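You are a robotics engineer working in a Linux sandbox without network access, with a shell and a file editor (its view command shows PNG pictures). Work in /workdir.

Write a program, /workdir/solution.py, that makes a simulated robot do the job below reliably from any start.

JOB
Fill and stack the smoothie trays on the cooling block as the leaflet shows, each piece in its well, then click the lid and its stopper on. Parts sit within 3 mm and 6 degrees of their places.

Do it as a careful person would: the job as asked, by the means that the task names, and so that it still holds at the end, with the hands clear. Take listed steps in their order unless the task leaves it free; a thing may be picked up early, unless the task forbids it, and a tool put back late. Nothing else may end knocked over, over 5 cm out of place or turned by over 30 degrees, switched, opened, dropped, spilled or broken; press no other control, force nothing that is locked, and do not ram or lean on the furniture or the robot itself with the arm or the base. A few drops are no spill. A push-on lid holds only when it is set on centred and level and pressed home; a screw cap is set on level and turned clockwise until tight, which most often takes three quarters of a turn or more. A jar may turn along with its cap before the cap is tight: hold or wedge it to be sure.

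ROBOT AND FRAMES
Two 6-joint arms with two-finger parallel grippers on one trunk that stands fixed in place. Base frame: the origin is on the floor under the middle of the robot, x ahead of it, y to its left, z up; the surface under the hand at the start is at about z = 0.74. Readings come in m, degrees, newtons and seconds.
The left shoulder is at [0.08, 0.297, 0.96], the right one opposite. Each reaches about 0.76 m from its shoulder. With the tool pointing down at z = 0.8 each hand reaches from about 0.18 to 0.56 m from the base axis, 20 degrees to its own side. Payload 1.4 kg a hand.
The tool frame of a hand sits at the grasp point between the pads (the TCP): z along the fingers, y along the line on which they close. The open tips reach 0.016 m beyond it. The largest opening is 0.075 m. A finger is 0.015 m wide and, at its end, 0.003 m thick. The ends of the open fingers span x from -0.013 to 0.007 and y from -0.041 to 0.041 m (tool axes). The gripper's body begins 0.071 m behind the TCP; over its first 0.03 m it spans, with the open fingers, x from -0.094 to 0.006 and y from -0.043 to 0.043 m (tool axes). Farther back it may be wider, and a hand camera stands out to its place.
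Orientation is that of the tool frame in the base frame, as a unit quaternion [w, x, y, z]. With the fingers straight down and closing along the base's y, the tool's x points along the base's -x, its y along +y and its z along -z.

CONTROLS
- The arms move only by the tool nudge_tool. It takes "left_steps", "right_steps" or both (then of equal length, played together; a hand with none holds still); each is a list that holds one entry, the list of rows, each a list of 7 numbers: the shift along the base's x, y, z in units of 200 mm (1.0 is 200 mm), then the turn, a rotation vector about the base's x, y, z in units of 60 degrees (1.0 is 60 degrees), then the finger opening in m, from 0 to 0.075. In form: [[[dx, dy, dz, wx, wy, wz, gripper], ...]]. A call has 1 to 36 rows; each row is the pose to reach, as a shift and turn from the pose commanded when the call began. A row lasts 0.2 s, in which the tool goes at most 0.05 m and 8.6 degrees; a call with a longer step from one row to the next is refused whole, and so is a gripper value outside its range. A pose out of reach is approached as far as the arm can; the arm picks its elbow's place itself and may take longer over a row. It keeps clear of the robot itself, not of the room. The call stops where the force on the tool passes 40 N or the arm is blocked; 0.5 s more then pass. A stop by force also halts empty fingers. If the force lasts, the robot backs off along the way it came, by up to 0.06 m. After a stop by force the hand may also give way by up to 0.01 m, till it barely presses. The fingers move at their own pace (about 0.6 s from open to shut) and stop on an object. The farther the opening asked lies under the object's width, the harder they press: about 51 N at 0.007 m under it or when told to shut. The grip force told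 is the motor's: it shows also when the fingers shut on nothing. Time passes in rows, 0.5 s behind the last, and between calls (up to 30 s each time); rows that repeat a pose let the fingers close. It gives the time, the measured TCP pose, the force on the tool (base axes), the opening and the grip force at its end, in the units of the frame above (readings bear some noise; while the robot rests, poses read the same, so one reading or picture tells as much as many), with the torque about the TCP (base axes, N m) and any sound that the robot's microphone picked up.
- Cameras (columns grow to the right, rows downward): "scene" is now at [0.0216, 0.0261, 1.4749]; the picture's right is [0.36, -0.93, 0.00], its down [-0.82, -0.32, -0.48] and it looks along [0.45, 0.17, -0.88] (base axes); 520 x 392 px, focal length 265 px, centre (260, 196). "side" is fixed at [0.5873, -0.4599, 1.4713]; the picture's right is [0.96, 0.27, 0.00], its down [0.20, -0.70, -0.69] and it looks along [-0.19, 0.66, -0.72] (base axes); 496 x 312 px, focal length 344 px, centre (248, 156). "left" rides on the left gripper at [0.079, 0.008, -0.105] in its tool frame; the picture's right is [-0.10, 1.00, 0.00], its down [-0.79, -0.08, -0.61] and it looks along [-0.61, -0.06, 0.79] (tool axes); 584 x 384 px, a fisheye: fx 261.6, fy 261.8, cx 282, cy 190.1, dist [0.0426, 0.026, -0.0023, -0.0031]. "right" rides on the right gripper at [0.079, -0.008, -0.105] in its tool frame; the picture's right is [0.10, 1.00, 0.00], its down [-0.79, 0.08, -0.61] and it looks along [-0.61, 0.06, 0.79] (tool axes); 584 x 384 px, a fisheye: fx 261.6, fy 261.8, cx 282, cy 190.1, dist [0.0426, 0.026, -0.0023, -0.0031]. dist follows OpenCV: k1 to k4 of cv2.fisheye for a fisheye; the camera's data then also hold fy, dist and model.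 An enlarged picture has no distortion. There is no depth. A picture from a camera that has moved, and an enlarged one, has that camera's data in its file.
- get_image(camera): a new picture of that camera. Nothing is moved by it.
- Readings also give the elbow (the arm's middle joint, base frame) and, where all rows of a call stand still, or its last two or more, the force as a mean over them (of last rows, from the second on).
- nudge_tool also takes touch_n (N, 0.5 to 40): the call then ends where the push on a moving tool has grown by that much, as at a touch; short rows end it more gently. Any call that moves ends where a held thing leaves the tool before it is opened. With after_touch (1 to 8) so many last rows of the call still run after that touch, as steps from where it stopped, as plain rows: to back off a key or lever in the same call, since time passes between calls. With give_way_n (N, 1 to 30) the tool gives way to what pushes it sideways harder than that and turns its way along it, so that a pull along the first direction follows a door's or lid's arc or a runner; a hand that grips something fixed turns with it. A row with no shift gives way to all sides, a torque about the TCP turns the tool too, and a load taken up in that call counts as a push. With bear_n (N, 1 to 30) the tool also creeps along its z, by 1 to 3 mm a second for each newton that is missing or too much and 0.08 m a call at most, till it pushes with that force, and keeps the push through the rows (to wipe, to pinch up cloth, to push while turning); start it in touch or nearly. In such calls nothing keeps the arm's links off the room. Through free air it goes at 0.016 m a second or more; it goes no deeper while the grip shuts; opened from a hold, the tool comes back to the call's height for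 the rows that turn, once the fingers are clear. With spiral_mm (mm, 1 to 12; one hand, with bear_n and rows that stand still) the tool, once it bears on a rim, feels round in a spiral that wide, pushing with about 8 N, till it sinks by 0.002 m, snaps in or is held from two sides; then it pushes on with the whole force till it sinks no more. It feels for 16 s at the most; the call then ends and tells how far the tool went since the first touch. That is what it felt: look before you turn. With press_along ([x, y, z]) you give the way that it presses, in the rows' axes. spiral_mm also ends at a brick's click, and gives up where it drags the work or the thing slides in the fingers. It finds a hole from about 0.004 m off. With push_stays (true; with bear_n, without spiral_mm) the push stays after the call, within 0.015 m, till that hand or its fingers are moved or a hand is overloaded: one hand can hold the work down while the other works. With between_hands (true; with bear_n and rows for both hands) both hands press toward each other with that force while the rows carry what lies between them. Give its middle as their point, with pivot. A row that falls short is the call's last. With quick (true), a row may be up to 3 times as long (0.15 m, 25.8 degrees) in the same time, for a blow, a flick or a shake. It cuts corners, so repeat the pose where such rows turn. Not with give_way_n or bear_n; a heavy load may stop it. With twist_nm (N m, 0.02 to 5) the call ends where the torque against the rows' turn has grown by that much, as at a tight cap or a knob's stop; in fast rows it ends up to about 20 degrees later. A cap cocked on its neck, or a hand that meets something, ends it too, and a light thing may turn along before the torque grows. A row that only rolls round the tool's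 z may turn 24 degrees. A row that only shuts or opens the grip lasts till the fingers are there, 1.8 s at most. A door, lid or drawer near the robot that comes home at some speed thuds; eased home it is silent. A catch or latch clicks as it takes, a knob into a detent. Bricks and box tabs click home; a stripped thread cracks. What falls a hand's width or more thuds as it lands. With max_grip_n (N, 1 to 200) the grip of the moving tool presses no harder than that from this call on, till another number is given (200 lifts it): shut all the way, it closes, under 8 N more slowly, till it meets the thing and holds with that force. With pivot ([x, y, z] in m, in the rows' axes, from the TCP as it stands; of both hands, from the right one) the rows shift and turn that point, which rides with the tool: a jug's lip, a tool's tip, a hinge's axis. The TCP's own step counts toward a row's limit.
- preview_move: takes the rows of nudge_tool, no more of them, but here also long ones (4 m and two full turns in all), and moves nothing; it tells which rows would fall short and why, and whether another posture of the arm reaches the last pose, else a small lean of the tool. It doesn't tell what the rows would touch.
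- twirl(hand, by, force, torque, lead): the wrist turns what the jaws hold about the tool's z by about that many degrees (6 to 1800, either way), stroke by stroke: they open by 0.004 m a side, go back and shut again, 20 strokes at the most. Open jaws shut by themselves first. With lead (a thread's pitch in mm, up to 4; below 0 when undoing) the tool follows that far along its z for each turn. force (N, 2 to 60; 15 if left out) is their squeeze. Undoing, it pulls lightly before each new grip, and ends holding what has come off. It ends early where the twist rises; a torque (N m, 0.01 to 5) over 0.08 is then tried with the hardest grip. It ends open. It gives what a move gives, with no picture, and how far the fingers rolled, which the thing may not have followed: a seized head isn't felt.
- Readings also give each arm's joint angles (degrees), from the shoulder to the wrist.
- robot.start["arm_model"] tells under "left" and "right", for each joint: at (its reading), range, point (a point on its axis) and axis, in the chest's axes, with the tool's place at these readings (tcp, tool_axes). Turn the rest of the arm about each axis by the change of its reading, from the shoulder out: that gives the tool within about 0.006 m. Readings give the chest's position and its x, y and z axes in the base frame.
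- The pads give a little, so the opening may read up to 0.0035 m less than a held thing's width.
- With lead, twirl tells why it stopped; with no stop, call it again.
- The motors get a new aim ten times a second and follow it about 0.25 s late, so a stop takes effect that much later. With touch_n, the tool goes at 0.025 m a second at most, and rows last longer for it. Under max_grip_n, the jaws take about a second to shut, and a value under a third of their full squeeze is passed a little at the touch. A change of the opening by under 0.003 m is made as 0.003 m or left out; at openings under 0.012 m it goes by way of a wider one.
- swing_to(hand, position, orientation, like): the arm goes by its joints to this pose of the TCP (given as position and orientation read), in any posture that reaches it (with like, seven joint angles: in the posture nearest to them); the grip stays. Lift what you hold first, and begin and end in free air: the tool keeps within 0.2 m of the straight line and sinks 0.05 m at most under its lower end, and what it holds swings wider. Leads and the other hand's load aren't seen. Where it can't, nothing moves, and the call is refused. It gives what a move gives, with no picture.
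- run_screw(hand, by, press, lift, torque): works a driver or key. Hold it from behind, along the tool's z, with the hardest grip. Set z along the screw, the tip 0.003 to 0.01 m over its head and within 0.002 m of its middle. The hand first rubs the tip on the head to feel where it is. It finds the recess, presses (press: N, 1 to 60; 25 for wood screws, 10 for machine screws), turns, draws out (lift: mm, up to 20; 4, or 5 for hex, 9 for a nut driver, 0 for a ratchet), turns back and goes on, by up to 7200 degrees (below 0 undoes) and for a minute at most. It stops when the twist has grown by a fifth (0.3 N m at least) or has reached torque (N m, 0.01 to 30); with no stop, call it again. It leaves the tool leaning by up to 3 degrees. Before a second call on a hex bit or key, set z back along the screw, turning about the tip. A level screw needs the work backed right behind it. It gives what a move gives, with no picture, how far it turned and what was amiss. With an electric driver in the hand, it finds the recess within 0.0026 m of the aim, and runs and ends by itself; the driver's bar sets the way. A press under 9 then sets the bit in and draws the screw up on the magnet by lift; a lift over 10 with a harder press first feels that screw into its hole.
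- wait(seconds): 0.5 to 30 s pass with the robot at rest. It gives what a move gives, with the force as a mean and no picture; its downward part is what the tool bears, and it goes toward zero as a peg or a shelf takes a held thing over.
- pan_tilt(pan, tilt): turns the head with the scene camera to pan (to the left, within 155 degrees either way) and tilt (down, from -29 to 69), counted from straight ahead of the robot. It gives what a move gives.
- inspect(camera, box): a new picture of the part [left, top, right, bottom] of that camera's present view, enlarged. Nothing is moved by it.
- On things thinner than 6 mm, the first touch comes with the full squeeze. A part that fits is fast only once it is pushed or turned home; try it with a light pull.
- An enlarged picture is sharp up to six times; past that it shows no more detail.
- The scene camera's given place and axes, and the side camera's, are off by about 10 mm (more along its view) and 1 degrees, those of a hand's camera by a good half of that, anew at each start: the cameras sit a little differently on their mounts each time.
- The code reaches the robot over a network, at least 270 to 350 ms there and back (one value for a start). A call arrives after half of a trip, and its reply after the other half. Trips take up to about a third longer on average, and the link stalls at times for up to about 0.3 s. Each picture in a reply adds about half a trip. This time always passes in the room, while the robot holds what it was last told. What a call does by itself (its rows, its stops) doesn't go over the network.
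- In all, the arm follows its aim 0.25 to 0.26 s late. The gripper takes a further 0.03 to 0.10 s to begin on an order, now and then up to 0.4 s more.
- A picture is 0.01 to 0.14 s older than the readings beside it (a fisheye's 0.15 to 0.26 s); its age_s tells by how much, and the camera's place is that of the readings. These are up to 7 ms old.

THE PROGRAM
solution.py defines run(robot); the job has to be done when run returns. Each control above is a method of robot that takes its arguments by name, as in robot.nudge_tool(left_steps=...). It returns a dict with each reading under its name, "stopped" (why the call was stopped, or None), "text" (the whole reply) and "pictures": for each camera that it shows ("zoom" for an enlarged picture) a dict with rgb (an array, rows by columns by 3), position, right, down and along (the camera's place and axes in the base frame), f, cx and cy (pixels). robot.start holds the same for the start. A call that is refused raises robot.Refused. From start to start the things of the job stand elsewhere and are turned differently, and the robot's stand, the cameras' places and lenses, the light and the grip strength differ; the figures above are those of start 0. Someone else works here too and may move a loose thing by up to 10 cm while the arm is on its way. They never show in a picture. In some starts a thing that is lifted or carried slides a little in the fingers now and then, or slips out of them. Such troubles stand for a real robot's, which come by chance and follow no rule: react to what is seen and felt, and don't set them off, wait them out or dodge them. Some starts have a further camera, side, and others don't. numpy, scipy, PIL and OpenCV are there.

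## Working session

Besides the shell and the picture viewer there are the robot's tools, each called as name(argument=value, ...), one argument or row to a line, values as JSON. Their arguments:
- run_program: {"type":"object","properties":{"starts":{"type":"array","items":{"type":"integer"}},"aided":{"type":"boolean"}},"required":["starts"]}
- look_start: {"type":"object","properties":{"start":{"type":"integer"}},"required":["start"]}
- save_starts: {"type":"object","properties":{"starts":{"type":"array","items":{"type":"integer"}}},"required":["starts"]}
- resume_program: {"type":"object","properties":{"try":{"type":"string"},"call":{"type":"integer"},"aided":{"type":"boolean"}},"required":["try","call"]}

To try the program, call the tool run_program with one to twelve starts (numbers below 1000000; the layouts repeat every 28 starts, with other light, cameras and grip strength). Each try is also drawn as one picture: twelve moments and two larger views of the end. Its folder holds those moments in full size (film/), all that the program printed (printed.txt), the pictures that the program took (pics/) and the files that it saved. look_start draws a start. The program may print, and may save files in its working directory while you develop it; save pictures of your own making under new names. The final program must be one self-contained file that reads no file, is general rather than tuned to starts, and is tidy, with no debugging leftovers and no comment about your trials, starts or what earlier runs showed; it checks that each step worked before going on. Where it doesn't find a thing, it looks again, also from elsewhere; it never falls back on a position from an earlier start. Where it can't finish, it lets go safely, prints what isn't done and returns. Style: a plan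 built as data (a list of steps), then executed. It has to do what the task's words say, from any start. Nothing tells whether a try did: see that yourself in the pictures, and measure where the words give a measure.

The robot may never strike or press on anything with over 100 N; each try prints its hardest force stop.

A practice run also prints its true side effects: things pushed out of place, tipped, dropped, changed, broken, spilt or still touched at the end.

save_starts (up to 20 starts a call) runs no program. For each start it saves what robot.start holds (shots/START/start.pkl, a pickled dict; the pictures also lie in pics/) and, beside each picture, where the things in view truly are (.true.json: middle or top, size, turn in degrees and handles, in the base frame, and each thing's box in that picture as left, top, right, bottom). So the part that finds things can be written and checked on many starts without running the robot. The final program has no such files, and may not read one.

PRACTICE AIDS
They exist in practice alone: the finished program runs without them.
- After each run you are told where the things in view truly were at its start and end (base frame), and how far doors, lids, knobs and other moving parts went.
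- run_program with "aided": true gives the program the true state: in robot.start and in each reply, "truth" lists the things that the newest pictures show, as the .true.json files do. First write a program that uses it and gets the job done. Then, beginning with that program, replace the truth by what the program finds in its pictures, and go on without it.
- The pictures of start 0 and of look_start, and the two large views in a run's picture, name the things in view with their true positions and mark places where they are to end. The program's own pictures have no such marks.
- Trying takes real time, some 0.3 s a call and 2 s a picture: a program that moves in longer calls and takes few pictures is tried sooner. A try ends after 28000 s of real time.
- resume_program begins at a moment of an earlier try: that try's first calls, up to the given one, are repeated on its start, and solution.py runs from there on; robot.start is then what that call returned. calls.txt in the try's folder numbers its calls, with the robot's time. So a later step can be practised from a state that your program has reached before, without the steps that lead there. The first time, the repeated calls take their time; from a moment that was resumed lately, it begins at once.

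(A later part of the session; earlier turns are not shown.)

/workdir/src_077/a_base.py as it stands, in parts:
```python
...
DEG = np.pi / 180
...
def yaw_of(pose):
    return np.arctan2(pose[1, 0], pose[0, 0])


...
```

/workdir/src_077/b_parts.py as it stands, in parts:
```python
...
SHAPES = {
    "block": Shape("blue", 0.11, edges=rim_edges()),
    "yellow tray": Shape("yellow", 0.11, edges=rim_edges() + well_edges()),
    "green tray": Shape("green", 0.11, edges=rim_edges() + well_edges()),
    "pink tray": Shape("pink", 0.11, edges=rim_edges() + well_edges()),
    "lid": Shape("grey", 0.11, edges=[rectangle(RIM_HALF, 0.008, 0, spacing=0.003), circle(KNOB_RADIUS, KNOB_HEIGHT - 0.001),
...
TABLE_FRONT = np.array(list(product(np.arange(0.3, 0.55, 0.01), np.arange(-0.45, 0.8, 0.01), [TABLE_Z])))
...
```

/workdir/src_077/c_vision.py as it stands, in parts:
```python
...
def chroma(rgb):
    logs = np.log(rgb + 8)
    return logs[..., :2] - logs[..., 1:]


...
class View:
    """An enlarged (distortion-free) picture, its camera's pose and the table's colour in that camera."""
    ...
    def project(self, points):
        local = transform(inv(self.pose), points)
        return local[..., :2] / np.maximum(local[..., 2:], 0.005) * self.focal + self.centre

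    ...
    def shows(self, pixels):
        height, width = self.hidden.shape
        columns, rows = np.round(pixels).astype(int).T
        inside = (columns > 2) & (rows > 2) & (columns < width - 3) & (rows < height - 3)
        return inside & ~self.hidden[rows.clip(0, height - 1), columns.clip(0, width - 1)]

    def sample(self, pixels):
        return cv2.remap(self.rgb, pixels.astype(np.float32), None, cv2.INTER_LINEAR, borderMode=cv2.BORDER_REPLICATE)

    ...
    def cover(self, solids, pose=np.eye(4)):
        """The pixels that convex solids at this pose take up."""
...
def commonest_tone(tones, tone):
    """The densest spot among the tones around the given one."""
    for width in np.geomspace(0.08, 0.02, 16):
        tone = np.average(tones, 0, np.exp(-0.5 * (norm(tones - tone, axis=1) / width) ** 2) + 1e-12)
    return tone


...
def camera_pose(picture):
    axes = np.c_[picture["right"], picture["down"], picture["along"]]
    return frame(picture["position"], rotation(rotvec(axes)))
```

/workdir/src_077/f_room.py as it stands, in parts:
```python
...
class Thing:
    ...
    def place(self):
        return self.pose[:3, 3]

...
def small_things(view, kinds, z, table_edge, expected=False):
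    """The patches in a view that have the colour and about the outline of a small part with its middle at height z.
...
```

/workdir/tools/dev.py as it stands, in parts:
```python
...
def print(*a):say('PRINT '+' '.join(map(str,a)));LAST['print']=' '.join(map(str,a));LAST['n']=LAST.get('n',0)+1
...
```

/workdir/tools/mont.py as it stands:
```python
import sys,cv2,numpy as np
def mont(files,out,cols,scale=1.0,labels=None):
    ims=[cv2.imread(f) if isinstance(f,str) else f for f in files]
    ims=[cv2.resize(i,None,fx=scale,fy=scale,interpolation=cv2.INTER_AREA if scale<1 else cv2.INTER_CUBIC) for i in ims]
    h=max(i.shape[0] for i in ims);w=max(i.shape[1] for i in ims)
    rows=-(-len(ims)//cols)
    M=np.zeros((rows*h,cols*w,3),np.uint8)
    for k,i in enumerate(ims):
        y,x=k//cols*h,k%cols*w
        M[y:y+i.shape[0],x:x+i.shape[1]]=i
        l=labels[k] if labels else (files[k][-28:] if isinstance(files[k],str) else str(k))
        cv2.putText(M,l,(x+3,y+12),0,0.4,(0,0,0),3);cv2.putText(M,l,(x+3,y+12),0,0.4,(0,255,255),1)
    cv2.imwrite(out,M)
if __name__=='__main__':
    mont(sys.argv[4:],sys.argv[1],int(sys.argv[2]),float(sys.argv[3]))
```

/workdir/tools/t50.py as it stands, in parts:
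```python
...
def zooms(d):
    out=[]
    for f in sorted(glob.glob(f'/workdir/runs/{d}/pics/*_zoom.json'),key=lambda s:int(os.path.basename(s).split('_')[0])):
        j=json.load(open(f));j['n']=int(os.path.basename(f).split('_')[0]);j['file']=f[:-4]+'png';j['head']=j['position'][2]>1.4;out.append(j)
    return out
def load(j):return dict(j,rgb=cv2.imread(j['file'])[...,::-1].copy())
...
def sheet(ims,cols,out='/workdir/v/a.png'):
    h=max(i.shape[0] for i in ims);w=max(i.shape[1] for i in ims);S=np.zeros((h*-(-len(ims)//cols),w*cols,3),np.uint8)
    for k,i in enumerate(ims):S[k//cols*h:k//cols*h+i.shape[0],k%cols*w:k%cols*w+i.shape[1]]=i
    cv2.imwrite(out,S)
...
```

View /workdir/v/a.png

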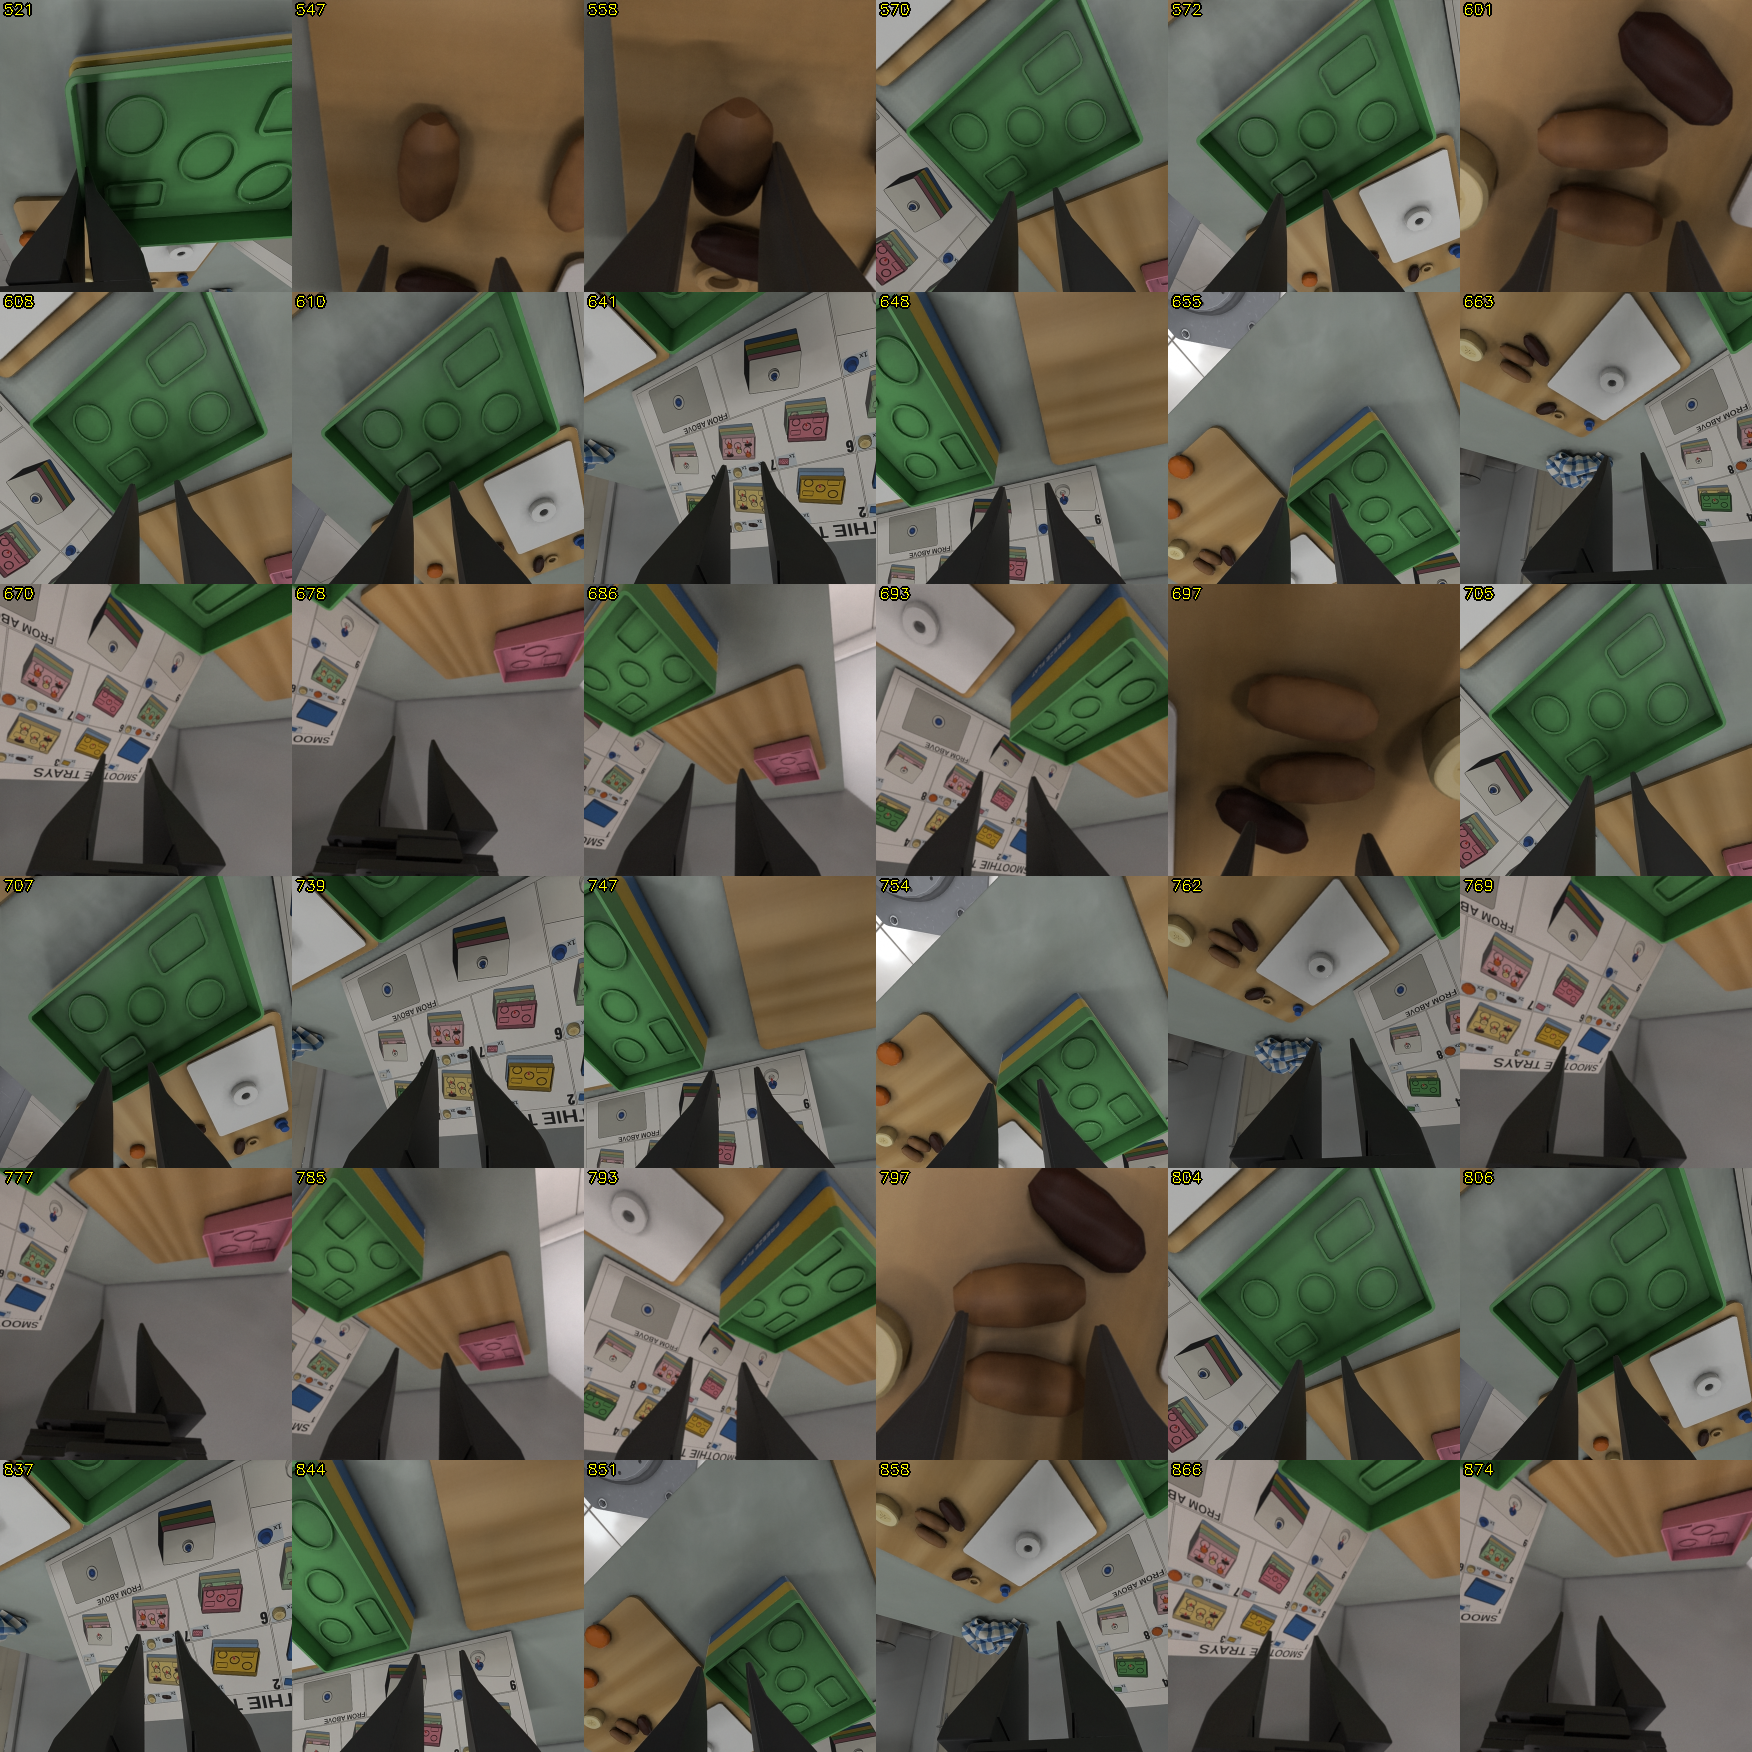

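```bash
cd /workdir; cat tools/t19.py | head -30; sed -n 1,60p tools/lib.py; tools/r <<'E'
from t50 import *
Zs={j['n']:j for j in zooms('077_start78455')};ims=[]
ov=View(load(Zs[565]),camera_pose(Zs[565]),np.array([-.055,.04]));px=ov.project(TABLE_FRONT);cast=commonest_tone(chroma(ov.sample(px[None])[0][ov.shows(px)]),ov.cast);print(cast)
for n in (565,566,567,597,601,694,697,797):
    j=Zs[n];v=View(load(j),camera_pose(j),cast);im=cv2.imread(j['file'])
    for ex in (False,True):
        f=small_things(v,['nut','date'],.758,.2,ex);print(n,ex,[(t.kind,(t.place[:2]*1e3).round().tolist(),round(yaw_of(t.pose)/DEG),round(t.support,2)) for t in f if abs(t.place[0]-.485)<.04 and abs(t.place[1]+.165)<.06])
    for t in f:
        m=v.cover(SHAPES[t.kind].solids,t.pose);cv2.drawContours(im,cv2.findContours(m.astype(np.uint8),0,1)[0],-1,(0,255,0) if t.kind=='nut' else (255,0,0),1)
    ims.append(cv2.resize(im,None,fx=.8,fy=.8))
sheet(ims,4)
E
```

```text
from lib import *
from types import SimpleNamespace as NS
def world(st):
    room=object.__new__(Room);room.__dict__.update({k:v for k,v in st['room'].items() if k!='table_edge'});room.phantoms=[];room.block_top=st['room'].get('block_top',.77);room.relays=st['room'].get('relays',st['room'].get('half_righted',[]));room.things=[Thing(*t) for t in st['things']];arms=[]
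    for side,v in zip(ARM_BASES,st['arms']):c=Calibration(ARM_BASES[side],v[2]);c.values=v[0];arms.append(NS(side=side,calibration=c))
    return room,arms
if __name__=='__main__':
 for d in sys.argv[1:]:
  C,N=notes(d)
  for n,k in N:
    if 'state' in k:st=k['state']
    if k.get('msg','').startswith('===') :s0=st
    if k.get('who')=='resting':last=k
    if (k.get('msg','').startswith('approach') or 'within reach' in k.get('msg','')) and 'tray' not in k['msg'].split(' at ')[0].split(':')[-1] and tilt_of(last['pose'])>TOPPLED:
        room,arms=world(s0);th=min(room.all(last['kind']),key=lambda t:norm(t.place-last['pose'][:3,3]));th.pose=room.top_up(last['pose']);out=''
        for it in range(4):
            g=min((best_grasp(a,Terrain(room,th),th,None,[]) for a in arms),key=lambda g:g.cost);room.things.remove(th)
            P,c=relay_poses(g,room);c=c+pose_costs(g.arm,Terrain(room),P@g.hold,g.opening);p=P[c.argmin()]
            out+=f' {np.arccos(th.pose[2,2])/DEG:.0f} [{g.arm.side[0]} w{g.width*1e3:.0f} c{g.cost:.0f} l{tilt_of(g.pose)/DEG:.0f} -> ({p[0,3]:.2f},{p[1,3]:.2f}) c{c.min():.0f} l{tilt_of(p@g.hold)/DEG:.0f}]';th.pose=p;room.things.append(th)
            if tilt_of(p)<45*DEG:break
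        print(d[9:],n,th.kind,out,round(tilt_of(p)/DEG))
def at(d,n):
    C,N=notes(d);return (C,N,*world([k['state'] for m,k in N if 'state' in k and m<=n][-1]))
def lastpic(C,n,cam):return max(i for i in range(n+1) if C[i][0]=='inspect' and C[i][1]['camera']==cam)
def why(room,arms,th,top=6):
    import lib
    T=Terrain(room,th);taken,held,w,c=holds(th,0,0);P=th.pose@taken
    for a in arms:
        J=a.calibration.joints(P);m=joint_margin(J);ok=np.where(m>-3*DEG)[0];R=[]
        for i in ok:
import glob,pickle,sys,time,json
for _f in sorted(glob.glob('/workdir/src/[a-z]_*.py')): exec(compile(open(_f).read(),_f,'exec'))
from mont import mont
np.set_printoptions(precision=2,suppress=True,linewidth=190)
CAST=np.array([-.055,.04])
def draw(view,shape,pose,im=None,col=(255,255,255)):
    if im is None: im=view.rgb[...,::-1].clip(0,255).astype(np.uint8).copy()
    P,N=samples(view,shape,pose)
    for u in view.project(P):cv2.circle(im,tuple(np.round(u).astype(int)),0,col,-1)
    return im
def crop(im,uv,r,size=240):
    M=np.array([[1,0,r-uv[0]],[0,1,r-uv[1]]],float)*size/(2*r);return cv2.warpAffine(im,M,(size,size))
def toolT(r,h):
    q=r[h+'_orientation'];return frame(r[h+'_position'],Rotation.from_quat([*q[1:],q[0]]).as_matrix())
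def survey_logs():
    for f in sorted(glob.glob('/workdir/runs/007_*/log.pkl')):
        log=pickle.load(open(f,'rb'));Zs=[]
        for n,kw,r,c in log:
            if 'left_position' in r:last=r
            if n=='get_image':tr=r['truth']
            if n=='inspect':Zs.append((kw['camera'],r['pictures']['zoom'],r.get('aim'),last))
        yield f.split('start')[-1][:-8],log[0][2],tr,Zs
def edge_pixels(v,sh,pose,reach=.001):
    P,N=outline_samples(v,sh.solids,pose,.001) if not sh.edges else edge_samples(v,sh.edges,pose);u=v.project(P);ok=v.shows(u);u,N=u[ok],N[ok];sc=v.scale(pose[:3,3])
    o,w=edge_candidates(v,sh,u,N,reach*sc,np.clip(.0008*sc,1.5,3.5));w=w*np.exp(-.5*(o/(reach*sc))**2);i=w.argmax(1);k=np.arange(len(i));ok=w[k,i]>.4
    return (u+N*o[k,i][:,None])[ok]
def sdist(v,solids,pose,u):
    ds=[]
    for so in solids:
        px=v.project(transform(pose,so));h=px[cv2.convexHull(px.astype(np.float32),returnPoints=False)[:,0]];n=unit((np.roll(h,-1,0)-h)[:,::-1]*[1,-1])
        ds.append((u@n.T-(h*n).sum(1)).max(1))
    return np.min(ds,0)/v.scale(pose[:3,3])
MD=np.r_[[1e3]*3,[1/DEG]*3]
def dif(a,b): return np.concatenate(difference(a,b))*MD
COLS=[(255,0,0),(0,160,0),(0,0,255),(0,0,0),(200,0,200),(0,160,255),(160,160,0)]
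def plot(series,xr,yr,dx,dy,size=(420,280)):
    im=np.full((size[1],size[0],3),255,np.uint8);f=lambda x,y:(int((x-xr[0])/(xr[1]-xr[0])*size[0]),int((yr[1]-y)/(yr[1]-yr[0])*size[1]))
    for x in np.arange(np.ceil(xr[0]/dx),xr[1]/dx)*dx:cv2.line(im,f(x,yr[0]),f(x,yr[1]),(220 if x else 120,)*3)
    for y in np.arange(np.ceil(yr[0]/dy),yr[1]/dy)*dy:cv2.line(im,f(xr[0],y),f(xr[1],y),(220 if y else 120,)*3)
    for k,(xs,ys) in enumerate(series):
        for x,y in zip(xs,ys):cv2.circle(im,f(x,y),2,COLS[k%7],-1)
    return cv2.rectangle(im,(0,0),(size[0]-1,size[1]-1),0)
def bundle(solids,d,colour,items,fr,sd=3,its=4):
    """items: list of (view,pose); each view gets its own pose within fr. d in mm."""
    d=np.array(d,float);d0=d.copy();poses=[p for v,p in items]
    for it in range(its):
        sh=Shape(colour,.02,solids(d));F=[fit([v],sh,p,fr,.004) for v,p in items];poses=[f.pose for f in F];U=[edge_pixels(v,sh,p,.001) for (v,_),p in zip(items,poses)]
        for _ in range(3):
            H=np.eye(len(d))/sd**2;g=(d-d0)/sd**2;RR=[];back=[]
            for (v,p0),p,u in zip(items,poses,U):
                r,J=derivative(lambda x:sdist(v,solids(d+x[6:]*1e3),moved(p,x[:3],x[3:6]),u)/.0002,np.zeros(6+len(d)),2e-5);J[:,6:]/=1e3;w=.3/(1+r*r)
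                A=J.T@(J*w[:,None]);b=J.T@(w*r);A[:6,:6]+=np.diag(fr**-2);b[:6]+=dif(p,p0)/MD/fr**2;Ai=inv(A[:6,:6]);K=A[6:,:6]@Ai
                H=H+A[6:,6:]-K@A[:6,6:];g=g+b[6:]-K@b[:6];RR.append(r);back.append((Ai@b[:6],K.T))
            st=-np.linalg.solve(H,g);d=d+st;poses=[moved(p,*(-a-K@st).reshape(2,3)) for p,(a,K) in zip(poses,back)]
    E=np.array([dif(p,p0) for p,(v,p0) in zip(poses,items)]);print(colour,len(items),d,'res',(np.median(abs(np.concatenate(RR)))*.2).round(3),'sup',np.percentile([f.support for f in F],[10,50]),'shift',E.mean(0)[:3],E.std(0)[:3]);return d,poses
def calls(d):
    f=open((d if d[0]=='/' else '/workdir/runs/'+d)+'/calls.pkl','rb');L=[]
    while 1:
        try:L.append(pickle.load(f))
        except Exception:return L
[-0.04  0.04]
565 False [('nut', [483.0, -168.0], 88, np.float64(0.47)), ('nut', [484.0, -172.0], 115, np.float64(0.44)), ('date', [496.0, -132.0], 155, np.float64(0.42))]
565 True [('nut', [483.0, -168.0], 88, np.float64(0.47)), ('nut', [484.0, -172.0], 115, np.float64(0.44)), ('date', [496.0, -132.0], 155, np.float64(0.42))]
566 False [('nut', [481.0, -167.0], 93, np.float64(0.4)), ('nut', [484.0, -172.0], 114, np.float64(0.37)), ('date', [495.0, -132.0], 154, np.float64(0.69))]
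566 True [('nut', [481.0, -167.0], 93, np.float64(0.4)), ('nut', [484.0, -172.0], 114, np.float64(0.37)), ('date', [495.0, -132.0], 154, np.float64(0.69))]
567 False [('nut', [481.0, -168.0], 97, np.float64(0.4)), ('nut', [483.0, -172.0], 115, np.float64(0.36)), ('date', [495.0, -132.0], 155, np.float64(0.76))]
567 True [('nut', [481.0, -168.0], 97, np.float64(0.4)), ('nut', [483.0, -172.0], 115, np.float64(0.36)), ('date', [495.0, -132.0], 155, np.float64(0.76))]
597 False [('nut', [481.0, -168.0], 98, np.float64(0.38)), ('nut', [484.0, -172.0], 114, np.float64(0.35)), ('date', [495.0, -131.0], 154, np.float64(0.8))]
597 True [('nut', [481.0, -168.0], 98, np.float64(0.38)), ('nut', [484.0, -172.0], 114, np.float64(0.35)), ('date', [495.0, -131.0], 154, np.float64(0.8))]
601 False [('nut', [459.0, -214.0], 69, np.float64(0.37)), ('date', [495.0, -141.0], 153, np.float64(0.9))]
601 True [('nut', [459.0, -214.0], 69, np.float64(0.37)), ('date', [495.0, -141.0], 153, np.float64(0.9))]
694 False [('nut', [481.0, -168.0], 98, np.float64(0.39)), ('nut', [484.0, -172.0], 115, np.float64(0.36)), ('date', [495.0, -132.0], 155, np.float64(0.78))]
694 True [('nut', [481.0, -168.0], 98, np.float64(0.39)), ('nut', [484.0, -172.0], 115, np.float64(0.36)), ('date', [495.0, -132.0], 155, np.float64(0.78))]
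697 False [('nut', [475.0, -185.0], 120, np.float64(0.41)), ('nut', [471.0, -179.0], 107, np.float64(0.35)), ('date', [484.0, -140.0], 140, np.float64(0.74))]
697 True [('nut', [475.0, -185.0], 120, np.float64(0.41)), ('nut', [471.0, -179.0], 107, np.float64(0.35)), ('date', [484.0, -140.0], 140, np.float64(0.74))]
797 False [('nut', [505.0, -163.0], -151, np.float64(0.21)), ('date', [497.0, -140.0], 154, np.float64(0.87))]
797 True [('nut', [505.0, -163.0], -151, np.float64(0.21)), ('date', [497.0, -140.0], 154, np.float64(0.87))]
```

View /workdir/v/a.png

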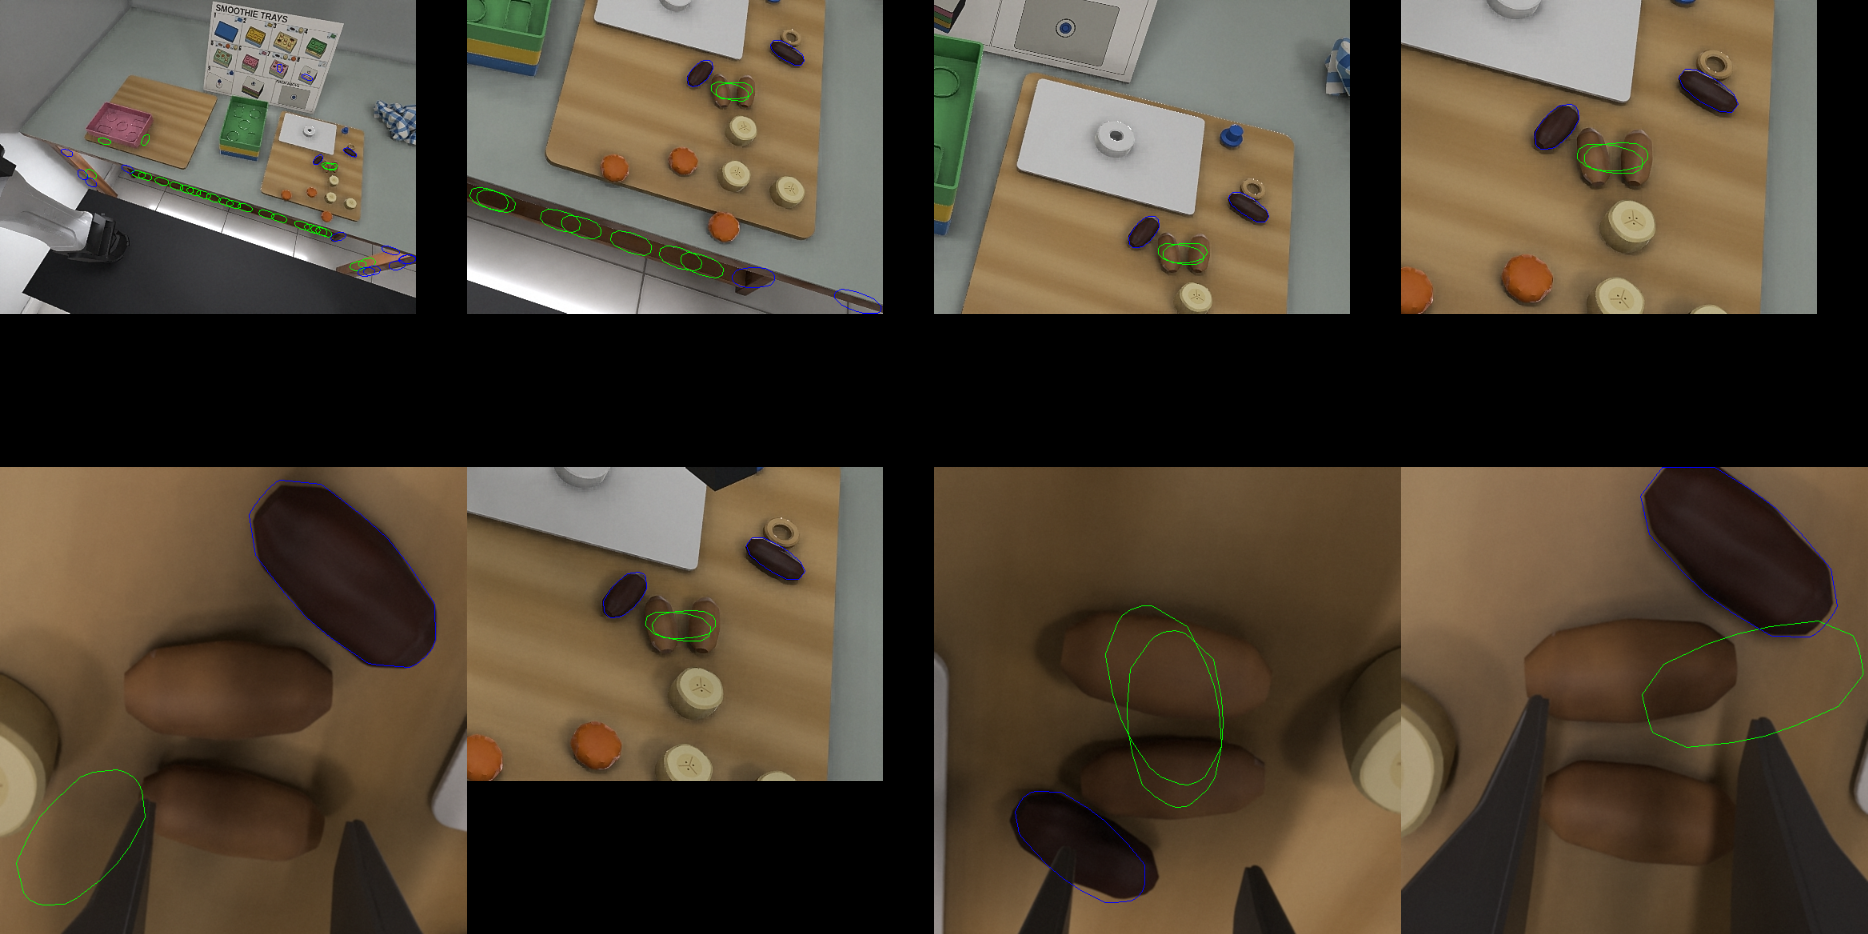

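```bash
cd /workdir; ls; cmp solution.py solution_077.py && echo same; grep -n "def " src/f_room.py; nproc
```

```text
pics
runs
shots
solution.py
solution_048.py
solution_051.py
solution_059.py
solution_067.py
solution_075.py
solution_077.py
src
src_046
src_051
src_053
src_055
src_056
src_058
src_067
src_075
src_077
start0
states.pkl
tools
v
same
20:    def place(self):
24:    def middle(self):
28:def small_things(view, kinds, z, table_edge, expected=False):
66:def distinct(things):
74:def drop_of(kind, poses):
79:def well_seat(tray_pose, well, kind):
83:def around(place, radius):
87:def apart(kind, pose, other):
93:def resting_pose(views, thing, floors, may_lie_flat):
97:    def best(places, turns, floors, loose, reach):
118:def flat_pose(view, kind, guesses):
135:def holder_in(view, board):
147:def corner_heights(pose):
151:def nested(thing, base):
160:    def __init__(self, robot):
167:    def turn_head(self, pan, tilt):
172:    def eye(self):
175:    def look(self, points):
178:    def without_leaflet(self, view):
183:    def without_walls(self, view, place):
194:    def all(self, *kinds):
197:    def the(self, kind):
203:    def top(self):
207:    def stack_height(self):
211:    def askew(self):
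216:    def covered(self):
220:    def level_camera(self):
226:        def correction(values):
229:        def errors(values):
238:    def flat_guesses(self, kind, view):
250:        def merit(found):
256:    def find_flat(self, kind, view):
272:    def find_board(self):
286:    def boards(self):
291:    def table_edge(self):
294:    def floors(self, place):
307:    def top_up(self, pose):
314:    def find_small(self, view, expected=False):
327:    def spotted(self, view, thing):
333:    def find_on_stack(self, view):
351:    def on_stack(self, thing):
355:    def sits(self, kind, seat, strictness):
360:        def fits(view):
369:    def follow_stack(self):
377:    def survey_flats(self, clicked=()):
399:    def survey_small(self):
414:    def search(self, kind):
2
```

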